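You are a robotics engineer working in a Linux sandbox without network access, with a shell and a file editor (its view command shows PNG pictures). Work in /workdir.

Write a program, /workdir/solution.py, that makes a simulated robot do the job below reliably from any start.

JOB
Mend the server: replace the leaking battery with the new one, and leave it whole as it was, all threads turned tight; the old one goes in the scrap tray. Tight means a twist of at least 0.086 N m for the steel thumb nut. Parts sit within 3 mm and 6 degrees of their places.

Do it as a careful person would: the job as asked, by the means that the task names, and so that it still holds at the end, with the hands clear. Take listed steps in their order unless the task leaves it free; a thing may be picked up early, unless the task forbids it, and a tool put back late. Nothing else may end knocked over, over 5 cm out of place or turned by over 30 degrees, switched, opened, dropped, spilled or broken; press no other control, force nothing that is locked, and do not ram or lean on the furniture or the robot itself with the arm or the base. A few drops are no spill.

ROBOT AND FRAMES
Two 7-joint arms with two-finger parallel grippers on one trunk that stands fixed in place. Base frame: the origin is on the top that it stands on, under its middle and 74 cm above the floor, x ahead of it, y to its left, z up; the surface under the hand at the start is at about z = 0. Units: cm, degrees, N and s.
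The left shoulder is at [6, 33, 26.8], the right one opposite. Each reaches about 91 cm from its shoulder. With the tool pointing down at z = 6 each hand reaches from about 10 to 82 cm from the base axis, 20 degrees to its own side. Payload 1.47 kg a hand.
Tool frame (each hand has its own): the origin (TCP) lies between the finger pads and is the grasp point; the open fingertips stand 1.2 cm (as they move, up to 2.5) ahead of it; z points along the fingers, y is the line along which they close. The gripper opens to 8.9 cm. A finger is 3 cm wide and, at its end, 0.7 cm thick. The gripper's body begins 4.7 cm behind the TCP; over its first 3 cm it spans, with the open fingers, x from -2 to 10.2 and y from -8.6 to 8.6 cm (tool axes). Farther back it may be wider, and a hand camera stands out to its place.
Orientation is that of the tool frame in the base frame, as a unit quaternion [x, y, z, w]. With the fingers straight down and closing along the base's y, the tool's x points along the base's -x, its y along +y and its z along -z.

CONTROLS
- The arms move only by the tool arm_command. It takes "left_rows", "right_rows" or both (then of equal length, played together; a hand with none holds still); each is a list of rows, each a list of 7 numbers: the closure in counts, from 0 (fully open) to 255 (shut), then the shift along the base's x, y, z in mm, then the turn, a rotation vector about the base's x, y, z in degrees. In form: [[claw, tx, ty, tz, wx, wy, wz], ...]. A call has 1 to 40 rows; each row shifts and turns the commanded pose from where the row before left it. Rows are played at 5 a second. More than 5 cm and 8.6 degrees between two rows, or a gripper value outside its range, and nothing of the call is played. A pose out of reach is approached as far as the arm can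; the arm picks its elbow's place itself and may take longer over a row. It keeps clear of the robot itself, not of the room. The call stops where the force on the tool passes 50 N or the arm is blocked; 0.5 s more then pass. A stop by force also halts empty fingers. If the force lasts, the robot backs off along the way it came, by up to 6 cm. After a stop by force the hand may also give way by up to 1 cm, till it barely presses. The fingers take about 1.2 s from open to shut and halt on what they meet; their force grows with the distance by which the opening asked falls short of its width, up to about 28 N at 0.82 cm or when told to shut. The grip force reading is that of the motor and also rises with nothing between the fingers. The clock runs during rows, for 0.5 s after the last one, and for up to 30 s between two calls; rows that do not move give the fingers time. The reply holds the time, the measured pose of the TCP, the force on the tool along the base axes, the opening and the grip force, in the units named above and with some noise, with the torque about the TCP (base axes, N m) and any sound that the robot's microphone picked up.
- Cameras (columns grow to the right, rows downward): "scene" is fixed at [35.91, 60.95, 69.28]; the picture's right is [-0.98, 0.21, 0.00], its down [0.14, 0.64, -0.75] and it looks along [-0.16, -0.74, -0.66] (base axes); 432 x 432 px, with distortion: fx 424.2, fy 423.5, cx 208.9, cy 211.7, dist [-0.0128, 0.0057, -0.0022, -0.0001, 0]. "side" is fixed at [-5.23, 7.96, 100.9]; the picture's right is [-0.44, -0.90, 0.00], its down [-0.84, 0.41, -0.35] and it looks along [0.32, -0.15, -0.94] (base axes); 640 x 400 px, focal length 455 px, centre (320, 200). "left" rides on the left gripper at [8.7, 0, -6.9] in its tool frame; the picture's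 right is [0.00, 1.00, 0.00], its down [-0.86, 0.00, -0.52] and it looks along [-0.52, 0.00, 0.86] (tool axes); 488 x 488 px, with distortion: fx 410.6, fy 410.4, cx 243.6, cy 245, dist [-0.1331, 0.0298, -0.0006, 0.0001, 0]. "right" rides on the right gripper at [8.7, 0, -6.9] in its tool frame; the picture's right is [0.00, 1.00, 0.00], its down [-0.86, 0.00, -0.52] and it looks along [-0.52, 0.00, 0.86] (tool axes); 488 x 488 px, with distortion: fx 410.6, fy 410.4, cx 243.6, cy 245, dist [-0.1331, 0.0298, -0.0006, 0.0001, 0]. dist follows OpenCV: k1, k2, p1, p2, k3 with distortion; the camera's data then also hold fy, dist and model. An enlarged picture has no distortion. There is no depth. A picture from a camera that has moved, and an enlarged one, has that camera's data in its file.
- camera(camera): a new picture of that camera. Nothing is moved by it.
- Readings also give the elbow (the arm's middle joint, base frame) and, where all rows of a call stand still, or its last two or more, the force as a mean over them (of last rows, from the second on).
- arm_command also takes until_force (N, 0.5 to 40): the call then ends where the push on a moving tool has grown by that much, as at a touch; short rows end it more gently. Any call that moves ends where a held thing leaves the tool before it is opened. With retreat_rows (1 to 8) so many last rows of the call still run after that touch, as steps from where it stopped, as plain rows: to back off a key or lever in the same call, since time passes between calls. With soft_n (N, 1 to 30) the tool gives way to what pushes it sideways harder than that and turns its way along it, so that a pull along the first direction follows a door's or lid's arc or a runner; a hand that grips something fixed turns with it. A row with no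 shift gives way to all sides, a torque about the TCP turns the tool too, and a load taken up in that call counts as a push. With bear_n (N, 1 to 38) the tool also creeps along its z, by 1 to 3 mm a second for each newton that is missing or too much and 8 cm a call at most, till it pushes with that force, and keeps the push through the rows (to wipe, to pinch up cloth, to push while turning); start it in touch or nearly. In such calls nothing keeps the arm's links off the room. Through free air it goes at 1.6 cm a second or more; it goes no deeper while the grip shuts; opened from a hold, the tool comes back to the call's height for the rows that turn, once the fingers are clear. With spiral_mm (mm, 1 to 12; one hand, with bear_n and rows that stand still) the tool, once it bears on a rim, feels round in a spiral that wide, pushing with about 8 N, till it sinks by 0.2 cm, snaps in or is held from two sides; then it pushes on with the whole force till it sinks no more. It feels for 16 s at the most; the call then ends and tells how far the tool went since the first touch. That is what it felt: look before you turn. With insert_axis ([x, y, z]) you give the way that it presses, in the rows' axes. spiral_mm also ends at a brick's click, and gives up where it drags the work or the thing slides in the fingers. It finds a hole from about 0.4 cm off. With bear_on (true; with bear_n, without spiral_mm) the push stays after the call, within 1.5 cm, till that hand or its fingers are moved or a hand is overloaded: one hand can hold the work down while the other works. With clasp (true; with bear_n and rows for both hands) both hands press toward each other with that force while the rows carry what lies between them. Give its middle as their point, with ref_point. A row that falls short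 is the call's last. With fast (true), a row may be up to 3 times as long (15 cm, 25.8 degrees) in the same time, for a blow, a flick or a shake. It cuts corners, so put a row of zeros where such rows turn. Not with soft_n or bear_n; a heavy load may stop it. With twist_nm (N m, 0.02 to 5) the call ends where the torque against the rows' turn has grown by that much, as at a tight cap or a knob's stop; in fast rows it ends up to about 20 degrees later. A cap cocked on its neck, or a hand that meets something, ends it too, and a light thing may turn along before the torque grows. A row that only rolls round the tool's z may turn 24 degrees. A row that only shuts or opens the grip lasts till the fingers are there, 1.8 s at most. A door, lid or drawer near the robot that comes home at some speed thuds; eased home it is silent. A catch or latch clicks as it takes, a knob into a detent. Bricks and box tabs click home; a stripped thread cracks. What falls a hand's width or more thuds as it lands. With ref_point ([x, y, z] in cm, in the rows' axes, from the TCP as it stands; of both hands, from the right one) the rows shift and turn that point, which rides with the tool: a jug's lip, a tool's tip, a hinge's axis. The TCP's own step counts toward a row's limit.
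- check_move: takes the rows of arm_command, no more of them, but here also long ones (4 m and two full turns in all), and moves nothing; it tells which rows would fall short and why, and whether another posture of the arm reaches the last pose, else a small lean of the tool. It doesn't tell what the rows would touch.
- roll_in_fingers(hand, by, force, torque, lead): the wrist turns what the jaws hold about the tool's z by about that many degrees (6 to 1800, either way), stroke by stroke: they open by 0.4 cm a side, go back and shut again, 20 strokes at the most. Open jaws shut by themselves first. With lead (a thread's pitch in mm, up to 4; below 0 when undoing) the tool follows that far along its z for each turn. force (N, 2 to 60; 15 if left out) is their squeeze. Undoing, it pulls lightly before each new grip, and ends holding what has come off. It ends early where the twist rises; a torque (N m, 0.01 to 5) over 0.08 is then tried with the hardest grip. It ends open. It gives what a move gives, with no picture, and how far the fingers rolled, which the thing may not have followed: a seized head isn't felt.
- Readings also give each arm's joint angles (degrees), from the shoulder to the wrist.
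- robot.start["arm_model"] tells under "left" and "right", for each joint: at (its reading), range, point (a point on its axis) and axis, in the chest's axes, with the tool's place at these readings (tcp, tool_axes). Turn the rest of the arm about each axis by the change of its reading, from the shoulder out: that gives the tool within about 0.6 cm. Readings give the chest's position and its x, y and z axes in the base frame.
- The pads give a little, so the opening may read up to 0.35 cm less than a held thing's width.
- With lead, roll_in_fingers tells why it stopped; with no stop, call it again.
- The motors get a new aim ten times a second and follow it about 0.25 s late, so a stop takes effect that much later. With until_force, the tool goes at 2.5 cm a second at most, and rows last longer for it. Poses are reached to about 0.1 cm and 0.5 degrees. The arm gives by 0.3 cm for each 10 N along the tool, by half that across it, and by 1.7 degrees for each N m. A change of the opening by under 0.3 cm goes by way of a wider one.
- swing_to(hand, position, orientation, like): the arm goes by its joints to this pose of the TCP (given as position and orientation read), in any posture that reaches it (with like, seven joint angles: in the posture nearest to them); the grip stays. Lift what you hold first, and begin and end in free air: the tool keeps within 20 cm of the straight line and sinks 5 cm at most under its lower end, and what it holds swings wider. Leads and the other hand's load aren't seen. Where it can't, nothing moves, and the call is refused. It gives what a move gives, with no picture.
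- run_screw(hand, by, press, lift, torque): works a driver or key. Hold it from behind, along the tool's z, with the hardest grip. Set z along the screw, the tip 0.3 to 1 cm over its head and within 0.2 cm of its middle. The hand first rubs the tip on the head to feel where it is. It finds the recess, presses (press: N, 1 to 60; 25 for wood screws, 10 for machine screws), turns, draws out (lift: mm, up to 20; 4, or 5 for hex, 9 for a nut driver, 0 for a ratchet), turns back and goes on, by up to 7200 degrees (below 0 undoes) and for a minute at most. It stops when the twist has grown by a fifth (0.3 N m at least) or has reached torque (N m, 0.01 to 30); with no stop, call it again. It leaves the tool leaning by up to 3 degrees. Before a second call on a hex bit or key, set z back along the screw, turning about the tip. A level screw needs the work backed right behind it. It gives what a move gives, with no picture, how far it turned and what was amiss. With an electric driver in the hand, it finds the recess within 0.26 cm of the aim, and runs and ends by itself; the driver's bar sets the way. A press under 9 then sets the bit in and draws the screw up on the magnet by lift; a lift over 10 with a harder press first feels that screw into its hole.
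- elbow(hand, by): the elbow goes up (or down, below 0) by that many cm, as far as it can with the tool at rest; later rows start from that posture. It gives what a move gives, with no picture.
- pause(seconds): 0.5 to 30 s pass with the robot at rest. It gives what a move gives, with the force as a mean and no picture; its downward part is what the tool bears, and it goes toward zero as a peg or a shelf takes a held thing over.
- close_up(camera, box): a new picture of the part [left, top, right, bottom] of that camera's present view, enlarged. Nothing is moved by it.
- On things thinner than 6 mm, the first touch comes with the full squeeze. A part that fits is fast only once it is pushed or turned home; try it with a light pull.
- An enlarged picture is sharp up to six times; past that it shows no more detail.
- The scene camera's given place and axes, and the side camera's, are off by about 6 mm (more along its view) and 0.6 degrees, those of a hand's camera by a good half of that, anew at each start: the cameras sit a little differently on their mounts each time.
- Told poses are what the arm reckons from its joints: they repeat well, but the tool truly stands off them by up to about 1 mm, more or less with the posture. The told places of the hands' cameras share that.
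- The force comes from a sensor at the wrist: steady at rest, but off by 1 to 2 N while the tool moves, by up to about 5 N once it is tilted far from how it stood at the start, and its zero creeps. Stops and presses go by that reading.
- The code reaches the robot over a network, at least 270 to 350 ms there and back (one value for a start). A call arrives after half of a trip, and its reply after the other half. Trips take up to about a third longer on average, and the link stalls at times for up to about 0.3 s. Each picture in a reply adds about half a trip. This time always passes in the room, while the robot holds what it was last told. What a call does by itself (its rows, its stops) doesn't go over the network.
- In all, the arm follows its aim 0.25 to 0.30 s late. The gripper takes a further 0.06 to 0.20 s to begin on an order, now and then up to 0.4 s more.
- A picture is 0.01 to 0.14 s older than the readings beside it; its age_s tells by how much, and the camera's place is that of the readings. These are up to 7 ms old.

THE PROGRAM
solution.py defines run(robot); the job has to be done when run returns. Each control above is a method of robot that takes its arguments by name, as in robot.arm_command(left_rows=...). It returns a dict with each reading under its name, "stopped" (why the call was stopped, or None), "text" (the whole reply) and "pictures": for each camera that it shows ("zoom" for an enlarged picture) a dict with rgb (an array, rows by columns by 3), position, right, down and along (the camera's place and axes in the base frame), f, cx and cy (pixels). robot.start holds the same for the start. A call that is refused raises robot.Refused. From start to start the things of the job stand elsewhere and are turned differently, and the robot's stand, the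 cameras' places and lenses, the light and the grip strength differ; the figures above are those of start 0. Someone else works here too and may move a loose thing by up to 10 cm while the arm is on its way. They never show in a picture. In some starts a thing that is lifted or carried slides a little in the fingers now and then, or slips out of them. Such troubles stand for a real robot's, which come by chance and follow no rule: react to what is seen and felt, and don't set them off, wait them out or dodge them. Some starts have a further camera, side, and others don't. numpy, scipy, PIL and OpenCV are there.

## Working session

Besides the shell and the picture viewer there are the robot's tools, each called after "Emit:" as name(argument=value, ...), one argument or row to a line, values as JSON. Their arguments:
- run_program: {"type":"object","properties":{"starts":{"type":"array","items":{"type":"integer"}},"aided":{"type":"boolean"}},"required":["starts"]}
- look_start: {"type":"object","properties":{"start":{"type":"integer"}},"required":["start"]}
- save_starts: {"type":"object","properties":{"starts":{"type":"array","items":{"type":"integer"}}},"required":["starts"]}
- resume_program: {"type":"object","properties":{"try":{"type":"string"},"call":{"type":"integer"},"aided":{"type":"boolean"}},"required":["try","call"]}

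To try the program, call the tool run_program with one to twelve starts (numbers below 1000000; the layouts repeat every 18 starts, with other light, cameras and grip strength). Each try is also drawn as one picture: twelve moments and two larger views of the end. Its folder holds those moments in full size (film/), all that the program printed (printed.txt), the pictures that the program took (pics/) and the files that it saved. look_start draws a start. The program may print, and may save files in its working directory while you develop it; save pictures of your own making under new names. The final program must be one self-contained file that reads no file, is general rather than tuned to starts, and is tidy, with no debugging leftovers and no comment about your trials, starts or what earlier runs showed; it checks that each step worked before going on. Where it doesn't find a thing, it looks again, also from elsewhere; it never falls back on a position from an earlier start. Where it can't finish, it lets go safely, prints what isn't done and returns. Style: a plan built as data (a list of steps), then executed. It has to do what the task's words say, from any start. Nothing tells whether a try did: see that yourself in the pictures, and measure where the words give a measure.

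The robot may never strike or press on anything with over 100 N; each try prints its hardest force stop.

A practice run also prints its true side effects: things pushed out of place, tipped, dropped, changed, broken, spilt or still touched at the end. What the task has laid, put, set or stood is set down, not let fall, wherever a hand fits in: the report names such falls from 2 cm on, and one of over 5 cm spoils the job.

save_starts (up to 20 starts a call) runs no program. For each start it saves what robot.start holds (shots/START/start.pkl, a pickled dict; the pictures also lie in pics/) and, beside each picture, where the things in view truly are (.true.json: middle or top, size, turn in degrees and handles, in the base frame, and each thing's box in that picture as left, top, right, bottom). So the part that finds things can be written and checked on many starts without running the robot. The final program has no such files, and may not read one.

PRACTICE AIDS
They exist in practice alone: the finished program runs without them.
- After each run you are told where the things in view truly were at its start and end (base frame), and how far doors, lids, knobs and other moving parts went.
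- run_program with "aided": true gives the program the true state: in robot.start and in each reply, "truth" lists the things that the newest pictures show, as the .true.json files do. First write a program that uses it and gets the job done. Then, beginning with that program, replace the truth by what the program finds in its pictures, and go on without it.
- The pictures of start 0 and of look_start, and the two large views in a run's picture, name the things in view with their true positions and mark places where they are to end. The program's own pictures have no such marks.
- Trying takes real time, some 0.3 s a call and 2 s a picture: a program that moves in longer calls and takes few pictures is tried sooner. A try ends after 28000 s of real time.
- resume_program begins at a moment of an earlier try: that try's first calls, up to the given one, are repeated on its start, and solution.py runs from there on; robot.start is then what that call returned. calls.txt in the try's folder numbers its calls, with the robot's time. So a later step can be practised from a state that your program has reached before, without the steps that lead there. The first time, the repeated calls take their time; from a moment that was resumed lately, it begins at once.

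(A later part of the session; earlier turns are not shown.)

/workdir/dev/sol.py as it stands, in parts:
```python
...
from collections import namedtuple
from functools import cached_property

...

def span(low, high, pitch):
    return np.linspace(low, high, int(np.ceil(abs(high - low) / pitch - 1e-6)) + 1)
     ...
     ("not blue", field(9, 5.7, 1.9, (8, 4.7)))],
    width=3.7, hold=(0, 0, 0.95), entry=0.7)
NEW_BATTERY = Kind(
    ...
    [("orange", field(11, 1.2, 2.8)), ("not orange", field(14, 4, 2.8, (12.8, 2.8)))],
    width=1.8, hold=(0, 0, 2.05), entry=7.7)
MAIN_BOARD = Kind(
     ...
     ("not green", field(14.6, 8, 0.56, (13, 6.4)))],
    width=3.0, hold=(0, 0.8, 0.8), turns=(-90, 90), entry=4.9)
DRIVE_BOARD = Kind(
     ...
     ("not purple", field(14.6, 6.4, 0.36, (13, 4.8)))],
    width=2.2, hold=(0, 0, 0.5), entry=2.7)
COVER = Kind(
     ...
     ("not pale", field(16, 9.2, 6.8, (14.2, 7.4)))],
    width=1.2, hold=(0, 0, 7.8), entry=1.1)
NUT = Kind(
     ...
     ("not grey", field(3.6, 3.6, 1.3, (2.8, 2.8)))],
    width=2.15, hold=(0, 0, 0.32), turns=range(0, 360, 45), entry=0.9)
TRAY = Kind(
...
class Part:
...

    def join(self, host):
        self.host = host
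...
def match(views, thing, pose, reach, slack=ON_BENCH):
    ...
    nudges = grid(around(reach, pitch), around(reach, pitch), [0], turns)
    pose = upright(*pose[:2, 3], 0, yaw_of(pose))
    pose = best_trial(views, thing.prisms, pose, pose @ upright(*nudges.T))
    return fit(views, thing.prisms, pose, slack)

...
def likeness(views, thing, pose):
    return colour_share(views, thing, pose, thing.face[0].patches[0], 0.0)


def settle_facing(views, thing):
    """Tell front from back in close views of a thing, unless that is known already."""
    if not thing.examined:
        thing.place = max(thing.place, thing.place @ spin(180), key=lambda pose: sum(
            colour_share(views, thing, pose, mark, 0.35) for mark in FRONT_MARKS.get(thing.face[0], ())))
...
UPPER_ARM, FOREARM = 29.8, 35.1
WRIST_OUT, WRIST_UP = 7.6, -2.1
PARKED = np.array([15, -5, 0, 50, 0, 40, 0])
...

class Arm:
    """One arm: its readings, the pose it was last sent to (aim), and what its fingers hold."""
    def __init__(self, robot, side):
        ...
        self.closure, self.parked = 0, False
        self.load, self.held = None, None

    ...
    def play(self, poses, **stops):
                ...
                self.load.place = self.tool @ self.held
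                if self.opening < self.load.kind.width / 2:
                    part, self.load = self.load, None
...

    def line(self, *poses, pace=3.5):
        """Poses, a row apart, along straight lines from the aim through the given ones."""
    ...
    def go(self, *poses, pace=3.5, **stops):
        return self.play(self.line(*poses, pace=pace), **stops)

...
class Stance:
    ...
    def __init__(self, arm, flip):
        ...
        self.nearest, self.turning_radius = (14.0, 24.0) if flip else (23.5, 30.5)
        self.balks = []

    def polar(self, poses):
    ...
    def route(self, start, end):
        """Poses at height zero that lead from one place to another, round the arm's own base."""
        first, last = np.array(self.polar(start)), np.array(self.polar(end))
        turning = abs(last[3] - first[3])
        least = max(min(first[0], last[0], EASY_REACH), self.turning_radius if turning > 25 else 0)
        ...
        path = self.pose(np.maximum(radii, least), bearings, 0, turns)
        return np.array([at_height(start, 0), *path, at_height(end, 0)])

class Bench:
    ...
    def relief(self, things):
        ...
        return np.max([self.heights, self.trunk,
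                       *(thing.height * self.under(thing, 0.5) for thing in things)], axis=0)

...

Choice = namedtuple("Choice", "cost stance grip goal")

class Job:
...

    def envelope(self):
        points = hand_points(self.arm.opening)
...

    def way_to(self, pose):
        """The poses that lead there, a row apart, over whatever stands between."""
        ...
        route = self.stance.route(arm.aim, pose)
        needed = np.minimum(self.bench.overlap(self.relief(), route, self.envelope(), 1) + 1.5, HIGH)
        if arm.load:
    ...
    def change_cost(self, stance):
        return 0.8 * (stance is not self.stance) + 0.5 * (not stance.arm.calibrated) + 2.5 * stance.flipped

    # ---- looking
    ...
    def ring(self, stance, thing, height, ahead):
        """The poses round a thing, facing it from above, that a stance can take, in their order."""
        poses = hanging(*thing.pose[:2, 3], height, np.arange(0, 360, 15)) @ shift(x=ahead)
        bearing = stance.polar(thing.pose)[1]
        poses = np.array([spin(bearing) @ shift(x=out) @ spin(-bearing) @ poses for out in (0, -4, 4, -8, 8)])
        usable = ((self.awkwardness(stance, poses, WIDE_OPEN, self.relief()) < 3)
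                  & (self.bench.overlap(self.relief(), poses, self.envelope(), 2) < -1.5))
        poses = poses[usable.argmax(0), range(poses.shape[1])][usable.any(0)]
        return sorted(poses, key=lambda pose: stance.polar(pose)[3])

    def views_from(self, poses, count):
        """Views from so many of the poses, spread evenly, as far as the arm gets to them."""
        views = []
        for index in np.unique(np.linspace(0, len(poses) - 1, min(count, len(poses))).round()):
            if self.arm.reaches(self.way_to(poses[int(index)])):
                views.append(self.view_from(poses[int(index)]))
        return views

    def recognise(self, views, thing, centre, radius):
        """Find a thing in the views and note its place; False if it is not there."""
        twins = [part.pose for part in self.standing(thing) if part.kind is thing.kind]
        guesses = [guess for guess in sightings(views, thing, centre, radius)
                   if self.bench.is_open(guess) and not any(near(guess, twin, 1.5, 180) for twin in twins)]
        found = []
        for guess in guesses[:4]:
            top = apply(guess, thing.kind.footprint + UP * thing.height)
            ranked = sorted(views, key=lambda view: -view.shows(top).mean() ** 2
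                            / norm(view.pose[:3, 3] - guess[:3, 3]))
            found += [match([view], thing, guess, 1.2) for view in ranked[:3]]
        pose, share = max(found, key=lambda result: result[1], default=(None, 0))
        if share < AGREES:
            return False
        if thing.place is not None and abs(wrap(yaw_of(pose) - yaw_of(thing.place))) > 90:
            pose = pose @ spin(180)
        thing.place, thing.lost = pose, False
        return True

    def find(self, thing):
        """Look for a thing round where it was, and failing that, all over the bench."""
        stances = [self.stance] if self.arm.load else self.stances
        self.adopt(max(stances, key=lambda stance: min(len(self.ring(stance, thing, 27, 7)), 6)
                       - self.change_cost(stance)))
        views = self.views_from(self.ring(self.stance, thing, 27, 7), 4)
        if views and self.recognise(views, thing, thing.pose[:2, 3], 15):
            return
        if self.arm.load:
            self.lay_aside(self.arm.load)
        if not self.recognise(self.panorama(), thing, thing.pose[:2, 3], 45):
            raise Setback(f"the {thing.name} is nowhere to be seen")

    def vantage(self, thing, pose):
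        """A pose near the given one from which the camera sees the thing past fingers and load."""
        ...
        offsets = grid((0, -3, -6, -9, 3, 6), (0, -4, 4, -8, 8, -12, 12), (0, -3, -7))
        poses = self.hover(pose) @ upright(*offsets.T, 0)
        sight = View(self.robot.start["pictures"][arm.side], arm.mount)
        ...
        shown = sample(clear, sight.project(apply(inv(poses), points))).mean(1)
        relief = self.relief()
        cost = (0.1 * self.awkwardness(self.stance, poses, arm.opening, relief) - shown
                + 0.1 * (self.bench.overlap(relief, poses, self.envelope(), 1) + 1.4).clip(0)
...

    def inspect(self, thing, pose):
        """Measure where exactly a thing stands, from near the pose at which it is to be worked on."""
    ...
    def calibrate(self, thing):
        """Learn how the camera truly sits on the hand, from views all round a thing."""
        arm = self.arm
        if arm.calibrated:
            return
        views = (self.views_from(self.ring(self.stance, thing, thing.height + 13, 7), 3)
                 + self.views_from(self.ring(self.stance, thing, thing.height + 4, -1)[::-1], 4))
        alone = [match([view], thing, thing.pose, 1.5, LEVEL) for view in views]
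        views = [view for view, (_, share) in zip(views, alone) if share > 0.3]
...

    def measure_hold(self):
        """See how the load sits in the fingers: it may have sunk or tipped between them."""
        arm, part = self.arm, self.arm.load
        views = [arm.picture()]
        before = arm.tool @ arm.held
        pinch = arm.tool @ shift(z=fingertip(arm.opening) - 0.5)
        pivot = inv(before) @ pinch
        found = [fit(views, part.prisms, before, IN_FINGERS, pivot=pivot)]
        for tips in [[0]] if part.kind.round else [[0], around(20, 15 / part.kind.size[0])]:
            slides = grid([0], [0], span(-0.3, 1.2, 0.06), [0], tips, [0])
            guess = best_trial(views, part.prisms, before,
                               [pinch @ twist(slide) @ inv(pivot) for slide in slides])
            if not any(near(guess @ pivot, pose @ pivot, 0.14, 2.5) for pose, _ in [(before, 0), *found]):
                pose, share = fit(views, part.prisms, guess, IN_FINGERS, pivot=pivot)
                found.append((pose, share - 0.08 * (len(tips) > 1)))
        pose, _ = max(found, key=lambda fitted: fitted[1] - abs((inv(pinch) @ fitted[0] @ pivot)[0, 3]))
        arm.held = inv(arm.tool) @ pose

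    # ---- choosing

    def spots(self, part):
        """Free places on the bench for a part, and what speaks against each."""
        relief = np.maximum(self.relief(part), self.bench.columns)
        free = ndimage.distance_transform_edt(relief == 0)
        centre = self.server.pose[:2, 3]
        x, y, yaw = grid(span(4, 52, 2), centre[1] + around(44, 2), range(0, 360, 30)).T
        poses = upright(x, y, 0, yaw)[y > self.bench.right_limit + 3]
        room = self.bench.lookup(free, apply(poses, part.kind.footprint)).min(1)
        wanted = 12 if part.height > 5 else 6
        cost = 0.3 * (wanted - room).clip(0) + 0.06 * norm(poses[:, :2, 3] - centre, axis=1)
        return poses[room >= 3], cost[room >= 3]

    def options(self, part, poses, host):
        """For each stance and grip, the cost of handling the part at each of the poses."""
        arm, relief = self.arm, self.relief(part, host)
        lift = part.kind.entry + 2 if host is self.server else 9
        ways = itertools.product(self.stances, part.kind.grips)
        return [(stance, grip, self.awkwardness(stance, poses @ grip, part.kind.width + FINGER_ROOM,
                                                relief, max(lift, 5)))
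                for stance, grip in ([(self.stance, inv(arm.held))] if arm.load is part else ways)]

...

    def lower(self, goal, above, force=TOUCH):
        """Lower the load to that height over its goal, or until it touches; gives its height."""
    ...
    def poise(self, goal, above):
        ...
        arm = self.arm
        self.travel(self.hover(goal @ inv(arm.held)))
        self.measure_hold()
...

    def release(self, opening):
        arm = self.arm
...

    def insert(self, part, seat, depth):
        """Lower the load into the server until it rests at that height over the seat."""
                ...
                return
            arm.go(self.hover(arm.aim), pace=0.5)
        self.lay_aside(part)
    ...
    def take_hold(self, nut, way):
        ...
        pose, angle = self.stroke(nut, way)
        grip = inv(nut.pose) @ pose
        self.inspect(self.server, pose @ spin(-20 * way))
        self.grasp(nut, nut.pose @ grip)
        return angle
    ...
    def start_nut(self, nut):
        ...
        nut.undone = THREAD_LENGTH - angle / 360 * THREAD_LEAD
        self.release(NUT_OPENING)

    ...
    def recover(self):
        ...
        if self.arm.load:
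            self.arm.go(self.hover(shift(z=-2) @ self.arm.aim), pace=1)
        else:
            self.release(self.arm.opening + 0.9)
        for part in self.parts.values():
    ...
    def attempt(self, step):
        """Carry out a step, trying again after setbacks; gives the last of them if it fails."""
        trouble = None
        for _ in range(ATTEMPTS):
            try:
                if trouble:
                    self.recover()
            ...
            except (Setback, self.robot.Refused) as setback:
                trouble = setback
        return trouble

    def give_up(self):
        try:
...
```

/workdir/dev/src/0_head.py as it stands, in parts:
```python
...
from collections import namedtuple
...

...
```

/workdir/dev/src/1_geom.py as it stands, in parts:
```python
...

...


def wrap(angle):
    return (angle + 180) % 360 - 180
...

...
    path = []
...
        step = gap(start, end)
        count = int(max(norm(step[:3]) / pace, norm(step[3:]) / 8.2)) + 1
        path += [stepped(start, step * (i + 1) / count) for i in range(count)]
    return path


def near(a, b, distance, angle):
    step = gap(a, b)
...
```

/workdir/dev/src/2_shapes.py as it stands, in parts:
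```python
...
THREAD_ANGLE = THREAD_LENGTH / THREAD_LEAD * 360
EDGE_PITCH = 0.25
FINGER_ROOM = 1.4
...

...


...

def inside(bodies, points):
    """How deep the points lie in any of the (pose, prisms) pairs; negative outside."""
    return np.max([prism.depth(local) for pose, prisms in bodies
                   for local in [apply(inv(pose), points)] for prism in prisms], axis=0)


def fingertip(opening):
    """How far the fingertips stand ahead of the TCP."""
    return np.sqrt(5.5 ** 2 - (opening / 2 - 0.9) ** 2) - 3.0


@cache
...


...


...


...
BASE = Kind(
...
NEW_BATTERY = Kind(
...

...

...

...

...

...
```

View /workdir/view/a.png

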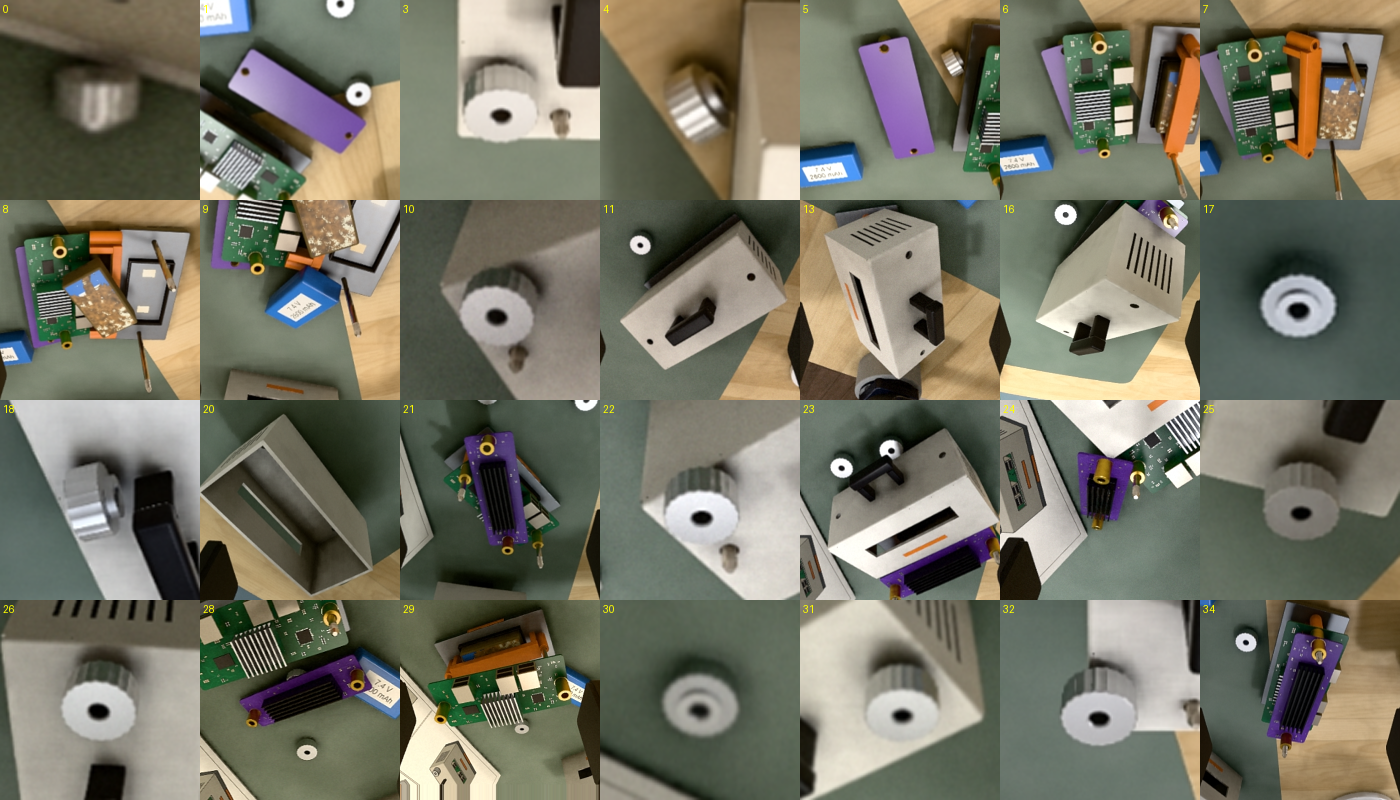

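```bash
cd /workdir/dev; cp -r src old/src_021; python - <<'E'
from ed import *
sub('''def wrap(angle):''','''def erect(poses, back=0.0):
    """The tool with its fingers turned straight down about a point that far behind the TCP."""
    x, y, z = np.moveaxis(poses[..., :3, 3] - back * (poses[..., :3, 2] + UP), -1, 0)
    yaw = np.arctan2(poses[..., 1, 0] + poses[..., 0, 1], poses[..., 0, 0] - poses[..., 1, 1])
    return hanging(x, y, z, np.degrees(yaw))


def wrap(angle):''')
sub('''def near(a, b, distance, angle):''','''def line(*poses, pace=3.5):
    """Poses, a row of an arm's command apart, along straight lines from one pose to the next."""
    path = []
    for start, end in zip(poses, poses[1:]):
        step = gap(start, end)
        count = int(max(norm(step[:3]) / pace, norm(step[3:]) / 8.2)) + 1
        path += [stepped(start, step * (i + 1) / count) for i in range(count)]
    return path


def near(a, b, distance, angle):''')
between('def fingertip(opening):','BASE = Kind(','''def inside(bodies, points):
    """How deep the points lie in any of the (pose, prisms) pairs; negative outside."""
    return np.max([prism.depth(local) for pose, prisms in bodies
                   for local in [apply(inv(pose), points)] for prism in prisms], axis=0)


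def fingertip(opening):
    """How far the fingertips stand ahead of the TCP."""
    return np.sqrt(5.5 ** 2 - (opening / 2 - 0.9) ** 2) - 3.0


@cache
def closing_hand(width):
    """Prisms, in the tool's frame, round the room that a hand takes up to close on that width."""
    tip, inner, outer = fingertip(width), width / 2 + 0.3, (width + FINGER_ROOM) / 2
    fingers = [slab(wide, outer + thick - inner, tip - back, tip - front, y=side * (outer + thick + inner) / 2)
               for wide, thick, front, back in ((2.6, 0.9, 0, 2), (3, 1.8, 2, 4.5), (3.6, 3.4, 4.5, 9))
               for side in (-1, 1)]
    return [*fingers, slab(4, 8, -8, -4.7), slab(8, 8, -18, -8), slab(8, 4, -10, -4.7, x=6.5)]


def clash(poses, width, bodies):
    """How deep a hand that closes on that width cuts into (pose, prisms) pairs, at each pose."""
    hand = closing_hand(width)
    own = np.concatenate([prism.edges[::3, :3] for prism in hand])
    theirs = np.concatenate([apply(pose, prism.edges[::2, :3]) for pose, prisms in bodies for prism in prisms])
    return np.maximum(inside(bodies, apply(poses, own)).max(-1),
                      inside([(np.eye(4), hand)], apply(inv(poses), theirs)).max(-1))


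def holds(point, width, turns=(0, 180), cost=0.0):
    """Exact grips from straight above that close on that width, with the fingertips at the point."""
    return [Grip(hanging(*point[:2], point[2] + fingertip(width), turn), width, cost, True) for turn in turns]


def pinches(point, width, turn=(0, 0, 0)):
    """Makeshift grips from all round a line through the point: the y axis, after the given turn."""
    return [Grip(twist([*point, *turn]) @ spin(side) @ twist([0, 0, 0, 0, pitch, 0])
                 @ hanging(along, 0, fingertip(width) - depth, 0), width, 3 + 2 * abs(along), False)
            for side in (0, 180) for pitch in range(0, 360, 30)
            for along, depth in ((0, 0.75), (-0.75, 0.45), (0.75, 0.45))]


class Kind:
    """The build of a thing, in a frame at the middle of its underside.

    patches are (colour, points) pairs to find it by. On its way down into the server it first
    meets its guides at the height entry over its seat. It stays standing after each quarter turn
    about the axis tumble.
    """

    def __init__(self, prisms, patches, grips=(), entry=0.0, tumble=(0, 1, 0)):
        self.prisms, self.patches, self.entry = prisms, patches, entry
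        self.holds = [grip for grip in grips if grip.exact]
        self.pinches = [grip for grip in grips if not grip.exact]
        self.corners = np.concatenate([prism.corners for prism in prisms])
        self.size = np.ptp(self.corners, axis=0)
        self.round = len(prisms[0].outline) > 4
        self.middle = shift(*prisms[0].corners.mean(0))
        self.bulk = grid(*(span(min(ends), max(ends), 2.2) for ends in self.corners.T))
        turned = [twist([0, 0, 0, *np.multiply(tumble, 90 * quarter)]) @ inv(self.middle) for quarter in range(4)]
        self.rests = [shift(z=-apply(pose, self.corners)[:, 2].min()) @ pose for pose in turned]

    @cached_property
    def grips(self):
        """The holds, and those pinches that the thing's own shape leaves room for."""
        return self.holds + [grip for grip in self.pinches
                             if clash(grip.pose, grip.width, [(np.eye(4), self.prisms)]) < -0.05]

    @cached_property
    def skins(self):
        """The coloured faces that no other prism covers, as (colour, skin) pairs."""
        skins = []
        for prism in self.prisms:
            if prism.colour:
                skin = prism.skin(np.sqrt(self.size[0] * self.size[1:].sum()) / 8)
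                outside = skin[:, :3] + 0.05 * np.sign(skin[:, 3:])
                covers = [other.depth(outside) > -0.04 for other in self.prisms if other is not prism]
                skins.append((prism.colour, skin[~np.any(covers, axis=0) & (prism.depth(outside) > -0.2)]))
        return skins


BATTERY_GRIPS = holds((0, 0, 0.95), 3.7) + pinches((0, 0, 0.95), 3.7) + pinches((0, 0, 0.95), 7, ALONG_X)
''')
sub('''EDGE_PITCH = 0.25
''','''EDGE_PITCH = 0.25
FINGER_ROOM = 1.4
NUT_WIDTH = 2.15
ALONG_X, ALONG_Z = (0, 0, 90), (90, 0, 0)

Grip = namedtuple("Grip", "pose width cost exact")
''')
sub('''AGREES = 0.42
FINGER_ROOM = 1.4
''','''AGREES = 0.42
''')
sub('from functools import cached_property','from functools import cache, cached_property')
sub('width=3.7, hold=(0, 0, 0.95), entry=0.7)','BATTERY_GRIPS, entry=0.7)',2)
sub('width=1.8, hold=(0, 0, 2.05), entry=7.7)','''holds((0, 0, 2.05), 1.8) + pinches((0, 0, 2.3), 1.8) + pinches((0, 0, 2.45), 0.7, ALONG_Z)
    + pinches((-5.22, 0, 0.8), 1.64, ALONG_X) + pinches((5.22, 0, 0.8), 1.64, ALONG_X),
    entry=7.7, tumble=(1, 0, 0))''')
sub('width=3.0, hold=(0, 0.8, 0.8), turns=(-90, 90), entry=4.9)','''holds((0, 0.8, 0.8), 3, (-90, 90)) + holds((0, 0, 0.1), 5.6, cost=3) + pinches((0, 0, 0.6), 5.6)
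    + pinches((0, 0.8, 1.6), 3, ALONG_X) + pinches((0, 0.8, 1.2), 1.6, ALONG_Z),
    entry=4.9)''')
sub('width=2.2, hold=(0, 0, 0.5), entry=2.7)','''holds((0, 0, 0.5), 2.2) + pinches((0, 0, 0.3), 4) + pinches((0, 0, 1.2), 7.2, ALONG_X)
    + pinches((0, 0, 0.77), 1.13, ALONG_Z),
    entry=2.7)''')
sub('width=1.2, hold=(0, 0, 7.8), entry=1.1)','''holds((0, 0, 7.8), 1.2) + pinches((0, 0, 8.8), 1.2) + pinches((0, 0, 9), 3.94, ALONG_X)
    + pinches((0, 0, 2), 6.4),
    entry=1.1)''')
sub('width=2.15, hold=(0, 0, 0.32), turns=range(0, 360, 45), entry=0.9)','''holds((0, 0, 0.32), NUT_WIDTH, range(0, 360, 45)) + pinches((0, 0, 0.65), 1.3, ALONG_Z)
    + [grip for yaw in (0, 45, 90, 135) for grip in pinches((0, 0, 0.8), NUT_WIDTH, (0, 0, yaw))],
    entry=0.9)''')
sub('''
# Patches that tell front from back''','''TRAY_WALLS = [*(slab(12.7, 0.3, 0, 2.9, y=y) for y in (-4.7, 4.7)),
              *(slab(0.3, 9.7, 0, 2.9, x=x) for x in (-6.2, 6.2)), slab(12.7, 9.7, 0, 0.3)]

# Patches that tell front from back''')
sub('''    @property
    def face(self):''','''    @property
    def body(self):
        return self.pose, TRAY_WALLS if self.kind is TRAY else self.prisms

    @property
    def corners(self):
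        return apply(self.pose, np.concatenate([prism.corners for prism in self.prisms]))

    @property
    def middle(self):
        return (self.pose @ self.kind.middle)[:3, 3]

    @property
    def stands(self):
        """Whether it stands upright on the bench."""
        return near(self.pose, upright(*self.pose[:2, 3], 0, yaw_of(self.pose)), 0.25, 3)

    @property
    def face(self):''')
between('''def inside(bodies, points):
    """How deep the points lie in any of the (pose, prisms) pairs; negative outside."""
    return np.max([prism.depth(local) for pose, prisms in bodies
                   for local in [apply(inv(pose), points)] for prism in prisms], axis=0)


class Search''','class Search','')
# arm
between('    def line(self, *poses, pace=3.5):','    def go(self','')
sub('self.play(self.line(*poses, pace=pace), **stops)','self.play(line(self.aim, *poses, pace=pace), **stops)')
sub('self.load, self.held = None, None','self.load, self.grip, self.held, self.imprint = None, None, None, None')
sub('self.opening < self.load.kind.width / 2','self.opening < self.grip.width / 2')
sub('WRIST_OUT, WRIST_UP = 7.6, -2.1','WRIST_BACK, WRIST_OUT, WRIST_UP = 24.7, 7.6, -2.1\nWRIST_POINTS = np.r_[grid([-4], (-3, 0, 3), span(-17, -8, 3)), grid([-12.5], span(-5, 5, 3), span(-29, -20, 3))]')
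sub('''    def strain(self, poses, right_limit):
        """Zero for poses that the arm reaches with ease, infinite for those out of its reach."""
''','''    def leaning(self, poses):
        """The cost of the tool's lean; only the plain wrist leans far, and only outward."""
        ahead, aside, down = np.moveaxis((spin(-self.polar(poses)[1]) @ poses)[..., :3, 2], -1, 0)
        allowed = (-down > np.where(self.flipped | (ahead < 0), 0.78, 0.45)) & (abs(aside) < 0.55)
        return np.where(allowed, 1 + down + 6 * aside ** 2, np.inf)

    def strain(self, poses, right_limit):
        """Zero for erect poses that the arm reaches with ease, infinite for those out of its reach."""
''')
sub('''        first, last = np.array(self.polar(start)), np.array(self.polar(end))
''','''        start, end = at_height(start, 0), at_height(end, 0)
        first, last = np.array(self.polar(erect(start))), np.array(self.polar(erect(end)))
''')
sub('return np.array([at_height(start, 0), *path, at_height(end, 0)])','return np.array([*line(erect(start), start)[::-1], *path, *line(erect(end), end)])')
between('    def under(self, thing, margin):','    def is_open','''    def under(self, thing, margin):
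        centre, size, yaw = cv2.minAreaRect(thing.corners[:, :2].astype(np.float32))
        return (np.abs((self.places - centre) @ spin(yaw)[:2, :2]) < np.divide(size, 2) + margin).all(2)

''')
sub('*(thing.height * self.under(thing, 0.5) for thing in things)','*(thing.corners[:, 2].max() * self.under(thing, 0.5) for thing in things)')
sub('''    pose = upright(*pose[:2, 3], 0, yaw_of(pose))
    pose = best_trial(views, thing.prisms, pose, pose @ upright(*nudges.T))
    return fit(views, thing.prisms, pose, slack)''','''    level = frame(pose[:3, :3].T) @ spin(yaw_of(pose))
    pose = best_trial(views, thing.prisms, pose, pose @ level @ upright(*nudges.T) @ inv(level))
    return fit(views, thing.prisms, pose, slack, pivot=level)''')
E
grep -n "footprint\|\.width\|\.grips\|arm.line\|\.height\b" src/*.py | cut -c1-150
```

```text
src/2_shapes.py:165:                             if clash(grip.pose, grip.width, [(np.eye(4), self.prisms)]) < -0.05]
src/4_arm.py:108:                if self.opening < self.grip.width / 2:
src/5_job.py:9:NUT_OPENING = NUT.width + 0.9
src/5_job.py:55:            points = np.r_[points, apply(self.arm.held, self.arm.load.kind.footprint)]
src/5_job.py:82:        return arm.line(*route, pose)
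src/5_job.py:156:            top = apply(guess, thing.kind.footprint + UP * thing.height)
src/5_job.py:216:        views = (self.views_from(self.ring(self.stance, thing, thing.height + 13, 7), 3)
src/5_job.py:217:                 + self.views_from(self.ring(self.stance, thing, thing.height + 4, -1)[::-1], 4))
src/5_job.py:264:        room = self.bench.lookup(free, apply(poses, part.kind.footprint)).min(1)
src/5_job.py:265:        wanted = 12 if part.height > 5 else 6
src/5_job.py:273:        ways = itertools.product(self.stances, part.kind.grips)
src/5_job.py:274:        return [(stance, grip, self.awkwardness(stance, poses @ grip, part.kind.width + FINGER_ROOM,
src/5_job.py:314:        arm.set_fingers(part.kind.width + FINGER_ROOM)
src/5_job.py:316:        self.require(arm.line(pose))
src/5_job.py:317:        arm.settle(at_height(pose, part.pose[2, 3] + part.height + 3))
src/5_job.py:321:        if abs(arm.opening - part.kind.width) > 0.35:
src/5_job.py:356:        self.require(arm.line(goal @ inv(arm.held)))
src/5_job.py:371:        self.release(part.kind.width + FINGER_ROOM)
src/5_job.py:379:            self.poise(goal, max(part.kind.entry, part.height - 1.8) + 0.4)
src/5_job.py:405:            self.server.pose @ nut.seat @ shift(z=nut.undone) @ NUT.grips[0])
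src/5_job.py:407:        cost = self.awkwardness(stance, poses, NUT.width + FINGER_ROOM, self.relief(self.server), 5)
src/5_job.py:480:            self.bench.heights[self.bench.under(thing, 2 + thing.height / 4)] = 0
src/5_job.py:492:            if abs(arm.opening - NUT.width) > 0.35:
src/5_job.py:496:                arm.load, arm.held = nut, inv(NUT.grips[0])
src/5_job.py:524:        self.release(part.kind.width + FINGER_ROOM)
```

```bash
cd /workdir/dev; python - <<'E'
from ed import *
sub('''def span(low, high, pitch):''','''def grounded(pose):
    """The pose, set exactly upright on the bench if it is about so."""
    level = upright(*pose[:2, 3], 0, yaw_of(pose))
    return level if near(pose, level, 0.25, 2.5) else pose


def span(low, high, pitch):''')
sub('''        return near(self.pose, upright(*self.pose[:2, 3], 0, yaw_of(self.pose)), 0.25, 3)
''','''        return not self.lost and grounded(self.pose)[2, 3] == 0
''')
sub('''    level = frame(pose[:3, :3].T) @ spin(yaw_of(pose))
''','''    pose = grounded(pose)
    level = frame(pose[:3, :3].T) @ spin(yaw_of(pose))
''')
sub('''    return colour_share(views, thing, pose, thing.face[0].patches[0], 0.0)
''','''    return colour_share(views, thing, pose, thing.face[0].patches[0], 0.0) if pose[2, 2] > 0.95 else 1.0
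''')
sub('''    if not thing.examined:
        thing.place = max(''','''    if not thing.examined and thing.pose[2, 2] > 0.7:
        thing.place = max(''')
sub('''def settle_facing(views, thing):''','''class Imprint:
    """How a thing looks in the fingers: the grain at points strewn about its visible edges."""

    def __init__(self, view, pose, prisms):
        random = np.random.default_rng(0)
        points = np.concatenate([prism.edges[:, :3] for prism in prisms])
        points = points[view.shows(apply(pose, points), [(pose, prisms)])]
        points = np.resize(random.permutation(points), (1200, 3)) + random.normal(0, 0.07, (1200, 3))
        self.points = points[view.shows(apply(pose, points))]
        self.grain = sample(view.grain, view.project(apply(pose, self.points)))

    def mismatch(self, view, poses):
        grain = sample(view.grain, view.project(apply(poses, self.points)))
        return ((grain - self.grain) ** 2).sum((1, 2)) / ((grain ** 2 + self.grain ** 2).sum((1, 2)) + 1)


def settle_facing(views, thing):''')
sub('''class Arm:''','''def shortfall(poses, opening):
    """How far the tool must stay over these poses for its fingers to be off the bench."""
    return (0.06 - apply(poses, np.concatenate(finger_corners(opening)[::2]))[..., 2].min(-1)).clip(0)


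class Arm:''')
sub('''        self.balks = []
''','''        self.balks, self.setbacks = [], 0
''')
sub('NUT.width','NUT_WIDTH',0)
sub('NUT.grips[0])\n        poses','NUT.holds[0].pose)\n        poses')
sub('"cost stance grip goal")','"cost stance grip goal final")')
between('    def envelope(self):','    def way_to','''    def rise(self, poses, margin=1):
        """How far the hand and its load must rise from the poses to be clear of everything."""
        points = hand_points(self.arm.opening)
        if self.arm.load:
            points = np.r_[points, apply(self.arm.held, self.arm.load.kind.bulk)]
        return self.bench.overlap(self.relief(), poses, points, margin) + 1.5

    def hover(self, pose, least=0.0):
        """The lowest pose over the given one that is clear of everything."""
        return shift(z=max(min(self.rise(pose), HIGH - pose[2, 3]), least)) @ pose

    def awkwardness(self, stance, poses, opening, relief, lift=0.0):
        """The cost of working at these poses: strain on the arm, and things in the hand's way."""
        bench, cost = self.bench, np.array(stance.leaning(poses))
        for rise, back in ((lift, 0), (0, WRIST_BACK)):
            usable = np.isfinite(cost)
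            cost[usable] += stance.strain(shift(z=rise) @ erect(poses[usable], back), bench.right_limit) / 2
        usable, points = np.isfinite(cost), hand_points(opening)
        if usable.any():
            poses, crowded = poses[usable], np.maximum(relief, bench.columns)
            cost[usable] += (20 * bench.overlap(crowded, poses, points, 0).clip(0, 2)
                             + bench.overlap(crowded, poses, points, 2).clip(0, 1)
                             + 20 * bench.overlap(relief.clip(0, 18), poses, WRIST_POINTS, 1).clip(0, 2))
        return cost

''')
sub('needed = np.minimum(self.bench.overlap(self.relief(), route, self.envelope(), 1) + 1.5, HIGH)','needed = np.minimum(self.rise(route), HIGH)')
sub('return arm.line(*route, pose)','return line(arm.aim, *route, pose)')
sub('''        return 0.8 * (stance is not self.stance) + 0.5 * (not stance.arm.calibrated) + 2.5 * stance.flipped
''','''        return (0.8 * (stance is not self.stance) + 0.5 * (not stance.arm.calibrated)
                + 2.5 * stance.flipped + stance.setbacks ** 2 / 2)
''')
sub('hanging(*thing.pose[:2, 3], height','hanging(*thing.middle[:2], height')
sub('''        usable = ((self.awkwardness(stance, poses, WIDE_OPEN, self.relief()) < 3)
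                  & (self.bench.overlap(self.relief(), poses, self.envelope(), 2) < -1.5))
''','''        usable = (self.awkwardness(stance, poses, WIDE_OPEN, self.relief()) < 3) & (self.rise(poses, 2) < 0)
''')
between('    def views_from(self','    def recognise','''    def views_from(self, poses, count):
        """Views from so many of the poses, spread evenly, as far as the arm gets to them."""
        views, untried = [], list(range(len(poses)))
        for wanted in np.linspace(0, len(poses) - 1, count):
            for index in sorted(untried, key=lambda index: abs(index - wanted))[:4]:
                untried.remove(index)
                if self.arm.reaches(self.way_to(poses[index])):
                    views.append(self.view_from(poses[index]))
                    break
        return views

    def views_round(self, thing, height, way=1):
        """Views from round a thing's place, in the stance that has most room there."""
        self.adopt(max([self.stance] if self.arm.load else self.stances, key=lambda stance:
                       min(len(self.ring(stance, thing, height, 7)), 8) - self.change_cost(stance)))
        if thing.seat is not None:
            self.calibrate(thing)
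        return self.views_from(self.ring(self.stance, thing, height, 7)[::way], 4)

''')
sub('top = apply(guess, thing.kind.footprint + UP * thing.height)','top = apply(guess, thing.kind.bulk * (1, 1, 0) + UP * thing.height)')
sub('''        if thing.place is not None and abs(wrap(yaw_of(pose) - yaw_of(thing.place))) > 90:
            pose = pose @ spin(180)
        thing.place, thing.lost = pose, False
        return True
''','''        thing.found(pose, thing.place)
        return True

    def locate(self, views, part, centre, radius):
        """Like recognise, for a part that may have fallen; what the views suggest is seen from close by."""
        bench, before, others = self.bench, part.place, [thing.body for thing in self.standing(part)]
        places = bench.places[ndimage.minimum_filter(bench.heights, 3) < 3]
        left = places[norm(places - centre, axis=1) < radius]
        seats = [self.server.pose @ twin.seat @ shift(z=THREAD_LENGTH * part.kind.round)
                 for twin in self.parts.values() if twin.kind is part.kind and not twin.host]
        guesses = seats + [match(views, part, guess, 1.2)[0] for guess in sightings(views, part, centre, radius)[:2]]
        for _ in range(3):
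            part.place, _ = Search(views, part.kind, others).run(left, guesses)
            close = self.views_round(part, part.corners[:, 2].max() + 11, -1)
            nearby = places[norm(places - part.middle[:2], axis=1) < 4]
            if len(close) > 1 and len(nearby):
                pose, share = Search(close, part.kind, others).run(nearby, [part.place])
                if share > 0.5:
                    part.found(grounded(pose), before)
                    if not part.kind.round and near(part.pose, seats[0], 0.35, 5):
                        part.join(self.server)
                    return True
            left, guesses = left[norm(left - part.middle[:2], axis=1) > 3], []
        part.place = before
        return False
''')
sub('''    def join(self, host):''','''    def found(self, pose, before):
        """Note where it is; of its two ways round, that is taken which is closer to the pose before."""
        turned = before is not None and np.trace((inv(before) @ pose)[:2, :2]) < 0
        self.place, self.lost, self.undone = pose @ spin(180 * turned), False, 0.0
        if self.kind.round and abs(pose[2, 2]) < 0.9:
            self.place = pose @ spin(np.degrees(np.arctan2(pose[2, 1], pose[2, 0])))

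    def join(self, host):''')
between('    def find(self, thing):','    def vantage','''    def find(self, thing):
        """Look for a thing round where it was, and failing that, all over the bench."""
        seek, centre = self.recognise if thing.seat is None else self.locate, thing.middle[:2]
        views = self.views_round(thing, 27)
        if views and seek(views, thing, centre, 17):
            return
        if self.arm.load:
            self.lay_aside(self.arm.load)
        if not seek(self.panorama(), thing, centre, 45):
            raise Setback(f"the {thing.name} is nowhere to be seen")

''')
sub('poses = self.hover(pose) @ upright(*offsets.T, 0)','poses = self.hover(erect(pose), 2) @ upright(*offsets.T, 0)')
between('''        relief = self.relief()
        cost = (0.1 * self.awk''','    def inspect','''        cost = (0.1 * self.awkwardness(self.stance, poses, arm.opening, self.relief()) - shown
                + 0.1 * self.rise(poses).clip(0) + 0.012 * norm(offsets, axis=1))
        return self.hover(poses[cost.argmin()])

''')
sub('''        """Learn how the camera truly sits on the hand, from views all round a thing."""
        arm = self.arm
        if arm.calibrated:
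            return
''','''        """Learn how the camera truly sits on the hand, from views all round a thing that stands."""
        arm, wanted = self.arm, thing
        if arm.calibrated:
            return
        if not thing.stands:
            thing = max(self.standing(wanted), key=lambda other: other.stands * (
                min(len(self.ring(self.stance, other, other.height + 4, -1)), 14) - 4 * other.kind.round
                + min(norm(other.middle - wanted.middle), 16)))
''')
sub('''        alone = [match([view], thing''','''        if len(views) < 4:
            raise Setback(f"the {arm.side} hand has no room round the {thing.name}")
        alone = [match([view], thing''')
between('    def measure_hold(self):','    def lower(self','''    def measure_hold(self):
        """See whether the load has sunk or tipped between the fingers since it was taken up."""
        arm, kind = self.arm, self.arm.load.kind
        view, pinch = arm.picture(), shift(z=fingertip(arm.opening) - 0.5) @ twist([0, 0, 0, *ALONG_Z])
        tip = 0 if kind.round else 14 / kind.size[0]
        best = np.zeros(4)
        for slides in (grid([0], span(-0.3, 1.2, 0.05), [0], np.unique(around(12, 1) * tip)),
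                       grid(around(0.24, 0.04), around(0.24, 0.04), [0], np.unique(around(1.5, 0.5) * tip))):
            slides = best + slides
            mismatch = arm.imprint.mismatch(view, arm.tool @ pinch @ upright(*slides.T) @ inv(pinch) @ arm.held)
            best = slides[(mismatch + np.abs(slides) @ (0.3, 0.1, 0, 0.004)).argmin()]
        arm.held = pinch @ upright(*best) @ inv(pinch) @ arm.held

    # ---- choosing

    def spots(self, part, rest=np.eye(4), pitch=2):
        """Free places on the bench for a part that rests that way up, and what speaks against each."""
        bench, centre = self.bench, self.server.pose[:2, 3]
        free = ndimage.distance_transform_edt(self.relief(part) + bench.columns == 0)
        x, y, yaw = grid(span(4, 52, pitch), centre[1] + around(44, pitch), range(0, 360, 30)).T
        poses = upright(x, y, 0, yaw)[y > bench.right_limit + 3] @ rest
        room = bench.lookup(free, apply(poses, part.kind.bulk)).min(1)
        taken = ndimage.maximum_filter(self.relief(part, self.server), 7) > 0
        crossed = bench.lookup(taken, np.linspace(centre, poses[:, :2, 3], 10)).mean(0)
        wanted = 12 if apply(rest, part.kind.corners)[:, 2].max() > 5 else 6
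        cost = 0.3 * (wanted - room).clip(0) + 0.06 * norm(poses[:, :2, 3] - centre, axis=1) + 2 * crossed
        return poses[room >= 3], cost[room >= 3]

    def handling(self, ways, poses, relief, lift=9.0):
        """The costs of taking a part from each pose and of putting it there, each (stance, grip) way.

        Where the fingers would meet the bench first, the hand stays a little higher.
        """
        taking, putting = np.full((2, len(ways), len(poses)), np.inf, np.float32)
        for row, (stance, grip) in enumerate(ways if len(poses) else ()):
            tool = poses[0] @ grip.pose
            rise = shortfall(tool, grip.width)
            if tool[2, 2] < -0.4 and rise < 1.4:
                putting[row] = 3 * rise + self.awkwardness(stance, shift(z=rise) @ poses @ grip.pose,
                                                           grip.width + FINGER_ROOM, relief, lift)
                taking[row] = putting[row] + (grip.cost if rise < 0.35 else np.inf)
        return taking, putting

    def choose(self, part, goals, costs, host, detours=False):
        """The first move on the least awkward way of a part to one of the goals.

        With detours, any grip may serve, and the part may be set down on the way, any way up.
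        """
        arm, kind = self.arm, part.kind
        ways = list(itertools.product(self.stances, kind.grips if detours else kind.holds))
        lifts = {self.server: max(kind.entry + 2, 5)}
        if arm.load is part:
            first = np.r_[np.full(len(ways), np.inf), 0]
            ways.append((self.stance, arm.grip._replace(pose=inv(arm.held))))
        else:
            first = self.handling(ways, part.pose[None], self.bench.relief([]), lifts.get(part.host, 9))[0][:, 0]
            others = [thing.body for thing in self.standing(part, part.host)]
            for row in np.flatnonzero(np.isfinite(first)):
                stance, grip = ways[row]
                depth = clash(part.pose @ grip.pose, grip.width, others)
                first[row] += self.change_cost(stance) + np.interp(depth, (-1.5, -0.3, 0, 0.3), (0, 1, 10, 60))
        direct = costs + self.handling(ways, goals, self.relief(part, host), lifts.get(host, 9))[1]
        direct[[bool(host) and not grip.exact for _, grip in ways]] = np.inf
        onward, places = direct, goals
        if detours:
            relays = [self.spots(part, rest, 4) for rest in kind.rests]
            taking, putting = np.dstack([self.handling(ways, spots, self.relief(part)) for spots, _ in relays])
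            spots, spot_costs = map(np.concatenate, zip(*relays))
            places = np.r_[goals, spots]
            for _ in range(3):
                rest_of_way = (taking + onward.min(1, keepdims=True, initial=np.inf)).min(0)
                onward = np.c_[direct, putting + spot_costs + DETOUR + rest_of_way]
        total = first[:, None] + onward
        if not np.isfinite(total).any():
            return Choice(np.inf, None, None, None, False)
        row, column = np.unravel_index(total.argmin(), total.shape)
        return Choice(total.min(), *ways[row], places[column], column < len(goals))

    def fetch(self, part, goals, costs, host=None):
        """Take a part up so that it can be put at one of the goals, and tell which."""
        for _ in range(5):
            choice = self.choose(part, goals, costs, host)
            if choice.cost > 2 * DETOUR:
                few = slice(None, None, 5 if len(goals) > 500 else 1)
                choice = min(choice, self.choose(part, goals[few], costs[few], host, detours=True),
                             key=lambda choice: choice.cost)
            if not choice.stance:
                break
            self.pick(part, choice)
            if choice.final:
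                return choice.goal
            self.set_down(part, choice.goal)
        raise Setback(f"no arm can bring the {part.name} to its place")

    # ---- handling

    def grasp(self, part, grip):
        arm, pose = self.arm, part.pose @ grip.pose
        pose = shift(z=shortfall(pose, grip.width)) @ pose
        start = pose @ shift(z=apply(inv(pose), part.corners)[:, 2].min() - 3)
        arm.set_fingers(grip.width + FINGER_ROOM)
        self.travel(self.hover(start))
        self.require(line(arm.aim, start, pose))
        if not part.host and not part.stands and arm.go(start, pace=0.5, until_force=2 * TOUCH):
            raise Setback(f"the hand met something on its way to the {part.name}")
        arm.settle(start)
        if arm.go(pose, pace=0.4, until_force=2 * TOUCH):
            raise Setback(f"the fingers met something on their way to the {part.name}")
        arm.fingers(0)
        if abs(arm.opening - grip.width) > 0.35:
            raise Setback(f"the fingers missed the {part.name}")

    def take_up(self, part, grip):
        """Note the gripped part as the arm's load, and how it sits and looks in the fingers."""
        arm = self.arm
        along, _, depth = (inv(arm.tool) @ part.pose @ grip.pose)[:3, 3]
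        arm.load, arm.grip, arm.held = part, grip, shift(along, 0, depth) @ inv(grip.pose)
        arm.imprint = Imprint(arm.picture(), arm.tool @ arm.held, part.prisms)

    def lifts(self):
        """Ease the load off what it lies on, square to itself or else straight up; False if it sticks."""
        arm, part, grasped = self.arm, self.arm.load, self.arm.aim
        square = part.pose[:3, 2] * np.sign(part.pose[2, 2])
        for way in [square, UP] if 0.15 < square[2] < 0.99 else [UP]:
            eased = shift(*way * np.clip(self.rise(grasped) - 1, 0, 0.6 * part.height)) @ grasped
            if not arm.go(eased, self.hover(eased), pace=0.5, until_force=5):
                return True
            arm.go(grasped, pace=GENTLE_PACE, until_force=2 * TOUCH)
        return False

    def pick(self, part, choice):
        if self.arm.load is part:
            return
        self.adopt(choice.stance)
        host, before = part.host, part.pose
        self.calibrate(host or part)
        self.inspect(host or part, before @ choice.grip.pose)
        if not near(before, part.pose, 3, 15):
            raise Setback(f"the {part.name} lies differently")
        self.grasp(part, choice.grip)
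        part.leave()
        self.take_up(part, choice.grip)
        if not self.lifts():
            self.arm.load = None
            if host:
                part.join(host)
            raise Setback(f"the {part.name} sticks")

''')
sub('''        self.travel(self.hover(goal @ inv(arm.held)))''','''        self.travel(self.hover(goal @ inv(arm.held), 2))''')
sub('self.require(arm.line(goal @ inv(arm.held)))','self.require(line(arm.aim, goal @ inv(arm.held)))')
between('    def release(self, opening):','    def insert','''    def release(self, room=FINGER_ROOM):
        """Open the fingers by that much, draw them back and raise the hand clear."""
        arm = self.arm
        arm.load = None
        arm.fingers(min(arm.opening + room, WIDE_OPEN))
        back = arm.aim @ shift(z=-np.clip(self.hover(arm.aim)[2, 3] - arm.aim[2, 3], 0, 3))
        arm.go(back, self.hover(back))

    def set_down(self, part, goal):
        arm = self.arm
        rise = shortfall(goal @ inv(arm.held), arm.opening)
        self.poise(goal, rise + (3.2 if part.kind is OLD_BATTERY else 2.2))
        height = self.lower(goal, -0.9)
        part.place, part.undone = shift(z=height * (height > rise + 0.6)) @ goal, 0.0
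        part.lost = not arm.grip.exact or abs(height - rise) > 0.6
        self.release()
        if part.lost:
            self.find(part)

''')
sub('arm.go(self.hover(arm.aim), pace=0.5)','arm.go(self.hover(arm.aim, 2), pace=0.5)')
sub('''        grip = inv(nut.pose) @ pose
''','''        grip = NUT.holds[0]._replace(pose=inv(nut.pose) @ pose)
''')
sub('self.grasp(nut, nut.pose @ grip)','self.grasp(nut, grip)')
sub('''                arm.load, arm.held = nut, inv(NUT.grips[0])
                arm.go(self.hover(shift(z=-2) @ arm.aim), pace=1)
''','''                nut.place = arm.tool @ inv(NUT.holds[0].pose)
                self.take_up(nut, NUT.holds[0])
                arm.go(self.hover(arm.aim), pace=1)
''')
sub('self.release(part.kind.width + FINGER_ROOM)','self.release()')
sub('self.release(NUT_OPENING)','self.release(NUT_ROOM)',2)
sub('self.release(self.arm.opening + 0.9)','self.release(NUT_ROOM)',2)
sub('NUT_OPENING = NUT_WIDTH + 0.9','DETOUR = 5.0\nNUT_ROOM = 0.9\nNUT_OPENING = NUT_WIDTH + NUT_ROOM')
sub('self.arm.go(self.hover(shift(z=-2) @ self.arm.aim), pace=1)','self.arm.go(self.hover(self.arm.aim), pace=1)')
sub('''        trouble = None
        for _ in range(ATTEMPTS):''','''        trouble = None
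        for stance in self.stances:
            stance.setbacks = 0
        for _ in range(ATTEMPTS):''')
sub('''                trouble = setback
''','''                trouble = setback
                if self.stance:
                    self.stance.setbacks += 1
''')
E
./mk.sh ""; grep -h " w " ../runs/020_start18/log.txt | awk '{for(i=1;i<NF;i++) if($i=="w") print $(i+1)}' | sort -n | uniq -c | awk '$1>3' | tr '\n' ' '; python - <<'E'
import time
from sol import *
for n,k,_ in PARTS[2:9]:
    t=time.time();print(n,len(k.pinches),len(k.grips),{w:sum(g.width==w for g in k.grips) for w in set(g.width for g in k.pinches)},[round(float(clash(g.pose,g.width,[(np.eye(4),k.prisms)])),2) for g in k.holds],k.round,len(k.bulk),'%.1f'%(time.time()-t))
E
```

```text
1865 sol.py
     19 1.21      32 1.8      11 2.09       7 2.12      47 2.16      36 2.2       8 2.56       4 2.65      19 3.01      26 3.04      20 3.08       5 3.17       4 3.2       4 3.24       6 3.53      31 3.56      10 3.6       5 3.64      17 3.67       6 4.36       5 4.39       4 4.45      13 5.11      19 8.8       5 8.84      38 8.87 new battery 144 146 {3.7: 74, 7: 72} [-0.3, -0.3] False 30 0.0
leaking battery 144 146 {3.7: 74, 7: 72} [-0.34, -0.34] False 30 0.0
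battery clamp 288 170 {0.7: 44, 1.8: 74, 1.64: 52} [-0.3, -0.3] False 42 0.2
main board 216 132 {1.6: 48, 3: 14, 5.6: 70} [-0.24, -0.24, -0.3, -0.3] False 56 0.2
drive board 216 126 {1.13: 52, 4: 72, 7.2: 0} [-0.14, -0.14] False 42 0.1
cover 216 88 {1.2: 32, 3.94: 38, 6.4: 18} [-0.32, -0.32] False 168 0.1
left nut 360 368 {1.3: 72, 2.15: 296} [-0.28, -0.3, -0.28, -0.3, -0.28, -0.3, -0.28, -0.3] True 8 0.2
```

```bash
cd /workdir/dev; python - <<'E'
from ed import *
sub('''pinches((0, 0, 0.3), 4) + pinches((0, 0, 1.2), 7.2, ALONG_X)
    + pinches(''','''pinches((0, 0, 0.3), 4) + pinches(''')
sub('''                    self.release(NUT_ROOM)
                    if not self.sits(nut)''','''                    self.release(0)
                    if not self.sits(nut)''')
E
./mk.sh ""; export OMP_NUM_THREADS=1 OPENBLAS_NUM_THREADS=1; sed -i 's/if i in (1,5,9,21,27)/if i in (0,4,8,20,26)/; s/18 if i!=21/18 if i!=20/' t14.py; timeout 500 python t14.py -q -2
cat > t17.py <<'E'
# planner on drops
from rp import *
A=pickle.load(open('drops.pkl','rb'));R=pickle.load(open('loc.pkl','rb'))
def tilt(p): return np.degrees(np.arccos(np.clip(p[2,2],-1,1)))
def one(i):
    c=A[i];d=c['views'][0];J=job(d,c['run']);part=J.parts[c['name']];part.found(grounded(R[i]),part.place);out=[]
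    J.arm.load=None
    for k in range(5):
        t=time.time();goals,costs=J.spots(part)
        ch=J.choose(part,goals,costs,None)
        if ch.cost>10: ch=min(ch,J.choose(part,goals[::5],costs[::5],None,True),key=lambda c:c.cost)
        if not ch.stance: out.append('NONE %.0fs'%(time.time()-t));break
        a,b=part.pose@ch.grip.pose,ch.goal@ch.grip.pose
        out.append('[%.0f %s%d w%.1f%s %.0f>%.0f hand %.0f>%.0f r%.0f>%.0f drop %.1f %.0fs]'%(ch.cost,ch.stance.arm.side[0],ch.stance.flip,ch.grip.width,'E'*ch.grip.exact,tilt(part.pose),tilt(ch.goal),180-tilt(a),180-tilt(b),ch.stance.polar(a)[0],ch.stance.polar(b)[0],shortfall(b,ch.grip.width),time.time()-t))
        if ch.final: break
        part.found(ch.goal,None);J.stance=ch.stance
    return '%d %s '%(i,c['name'][-8:])+' '.join(out)
if __name__=='__main__':
    import multiprocessing as mp
    cv2.setNumThreads(0)
    with mp.Pool(2) as p:
        for s in p.imap(one,[int(a) for a in sys.argv[1:]] or range(len(A))): print(s,flush=True)
E
```

```text
1864 sol.py
0 left nut err 7.00 tilt 0/90 share 0.25 BAD 5s
4 right nut err 10.92 tilt 0/90 share 0.65 BAD | err 10.93 tilt 0/90 share 0.62 BAD 14s
17 left nut err 0.12 tilt 0/180 share 0.81 BAD | err 0.22 tilt 0/180 share 0.76 BAD 14s
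18 right nut err 0.54 tilt 0/90 share 0.49 BAD | err 0.53 tilt 0/90 share 0.39 BAD 14s
25 left nut err 0.62 tilt 0/0 share 0.45 BAD | err 0.64 tilt 0/0 share 0.31 BAD 17s
26 right nut err 0.59 tilt 0/0 share 0.45 BAD | err 0.61 tilt 0/0 share 0.29 BAD 16s
30 left nut err 0.17 tilt 0/180 share 0.64 BAD | err 0.22 tilt 0/180 share 0.68 BAD 16s
31 right nut err 0.62 tilt 0/0 share 0.42 BAD | err 0.65 tilt 0/0 share 0.29 BAD 16s
```

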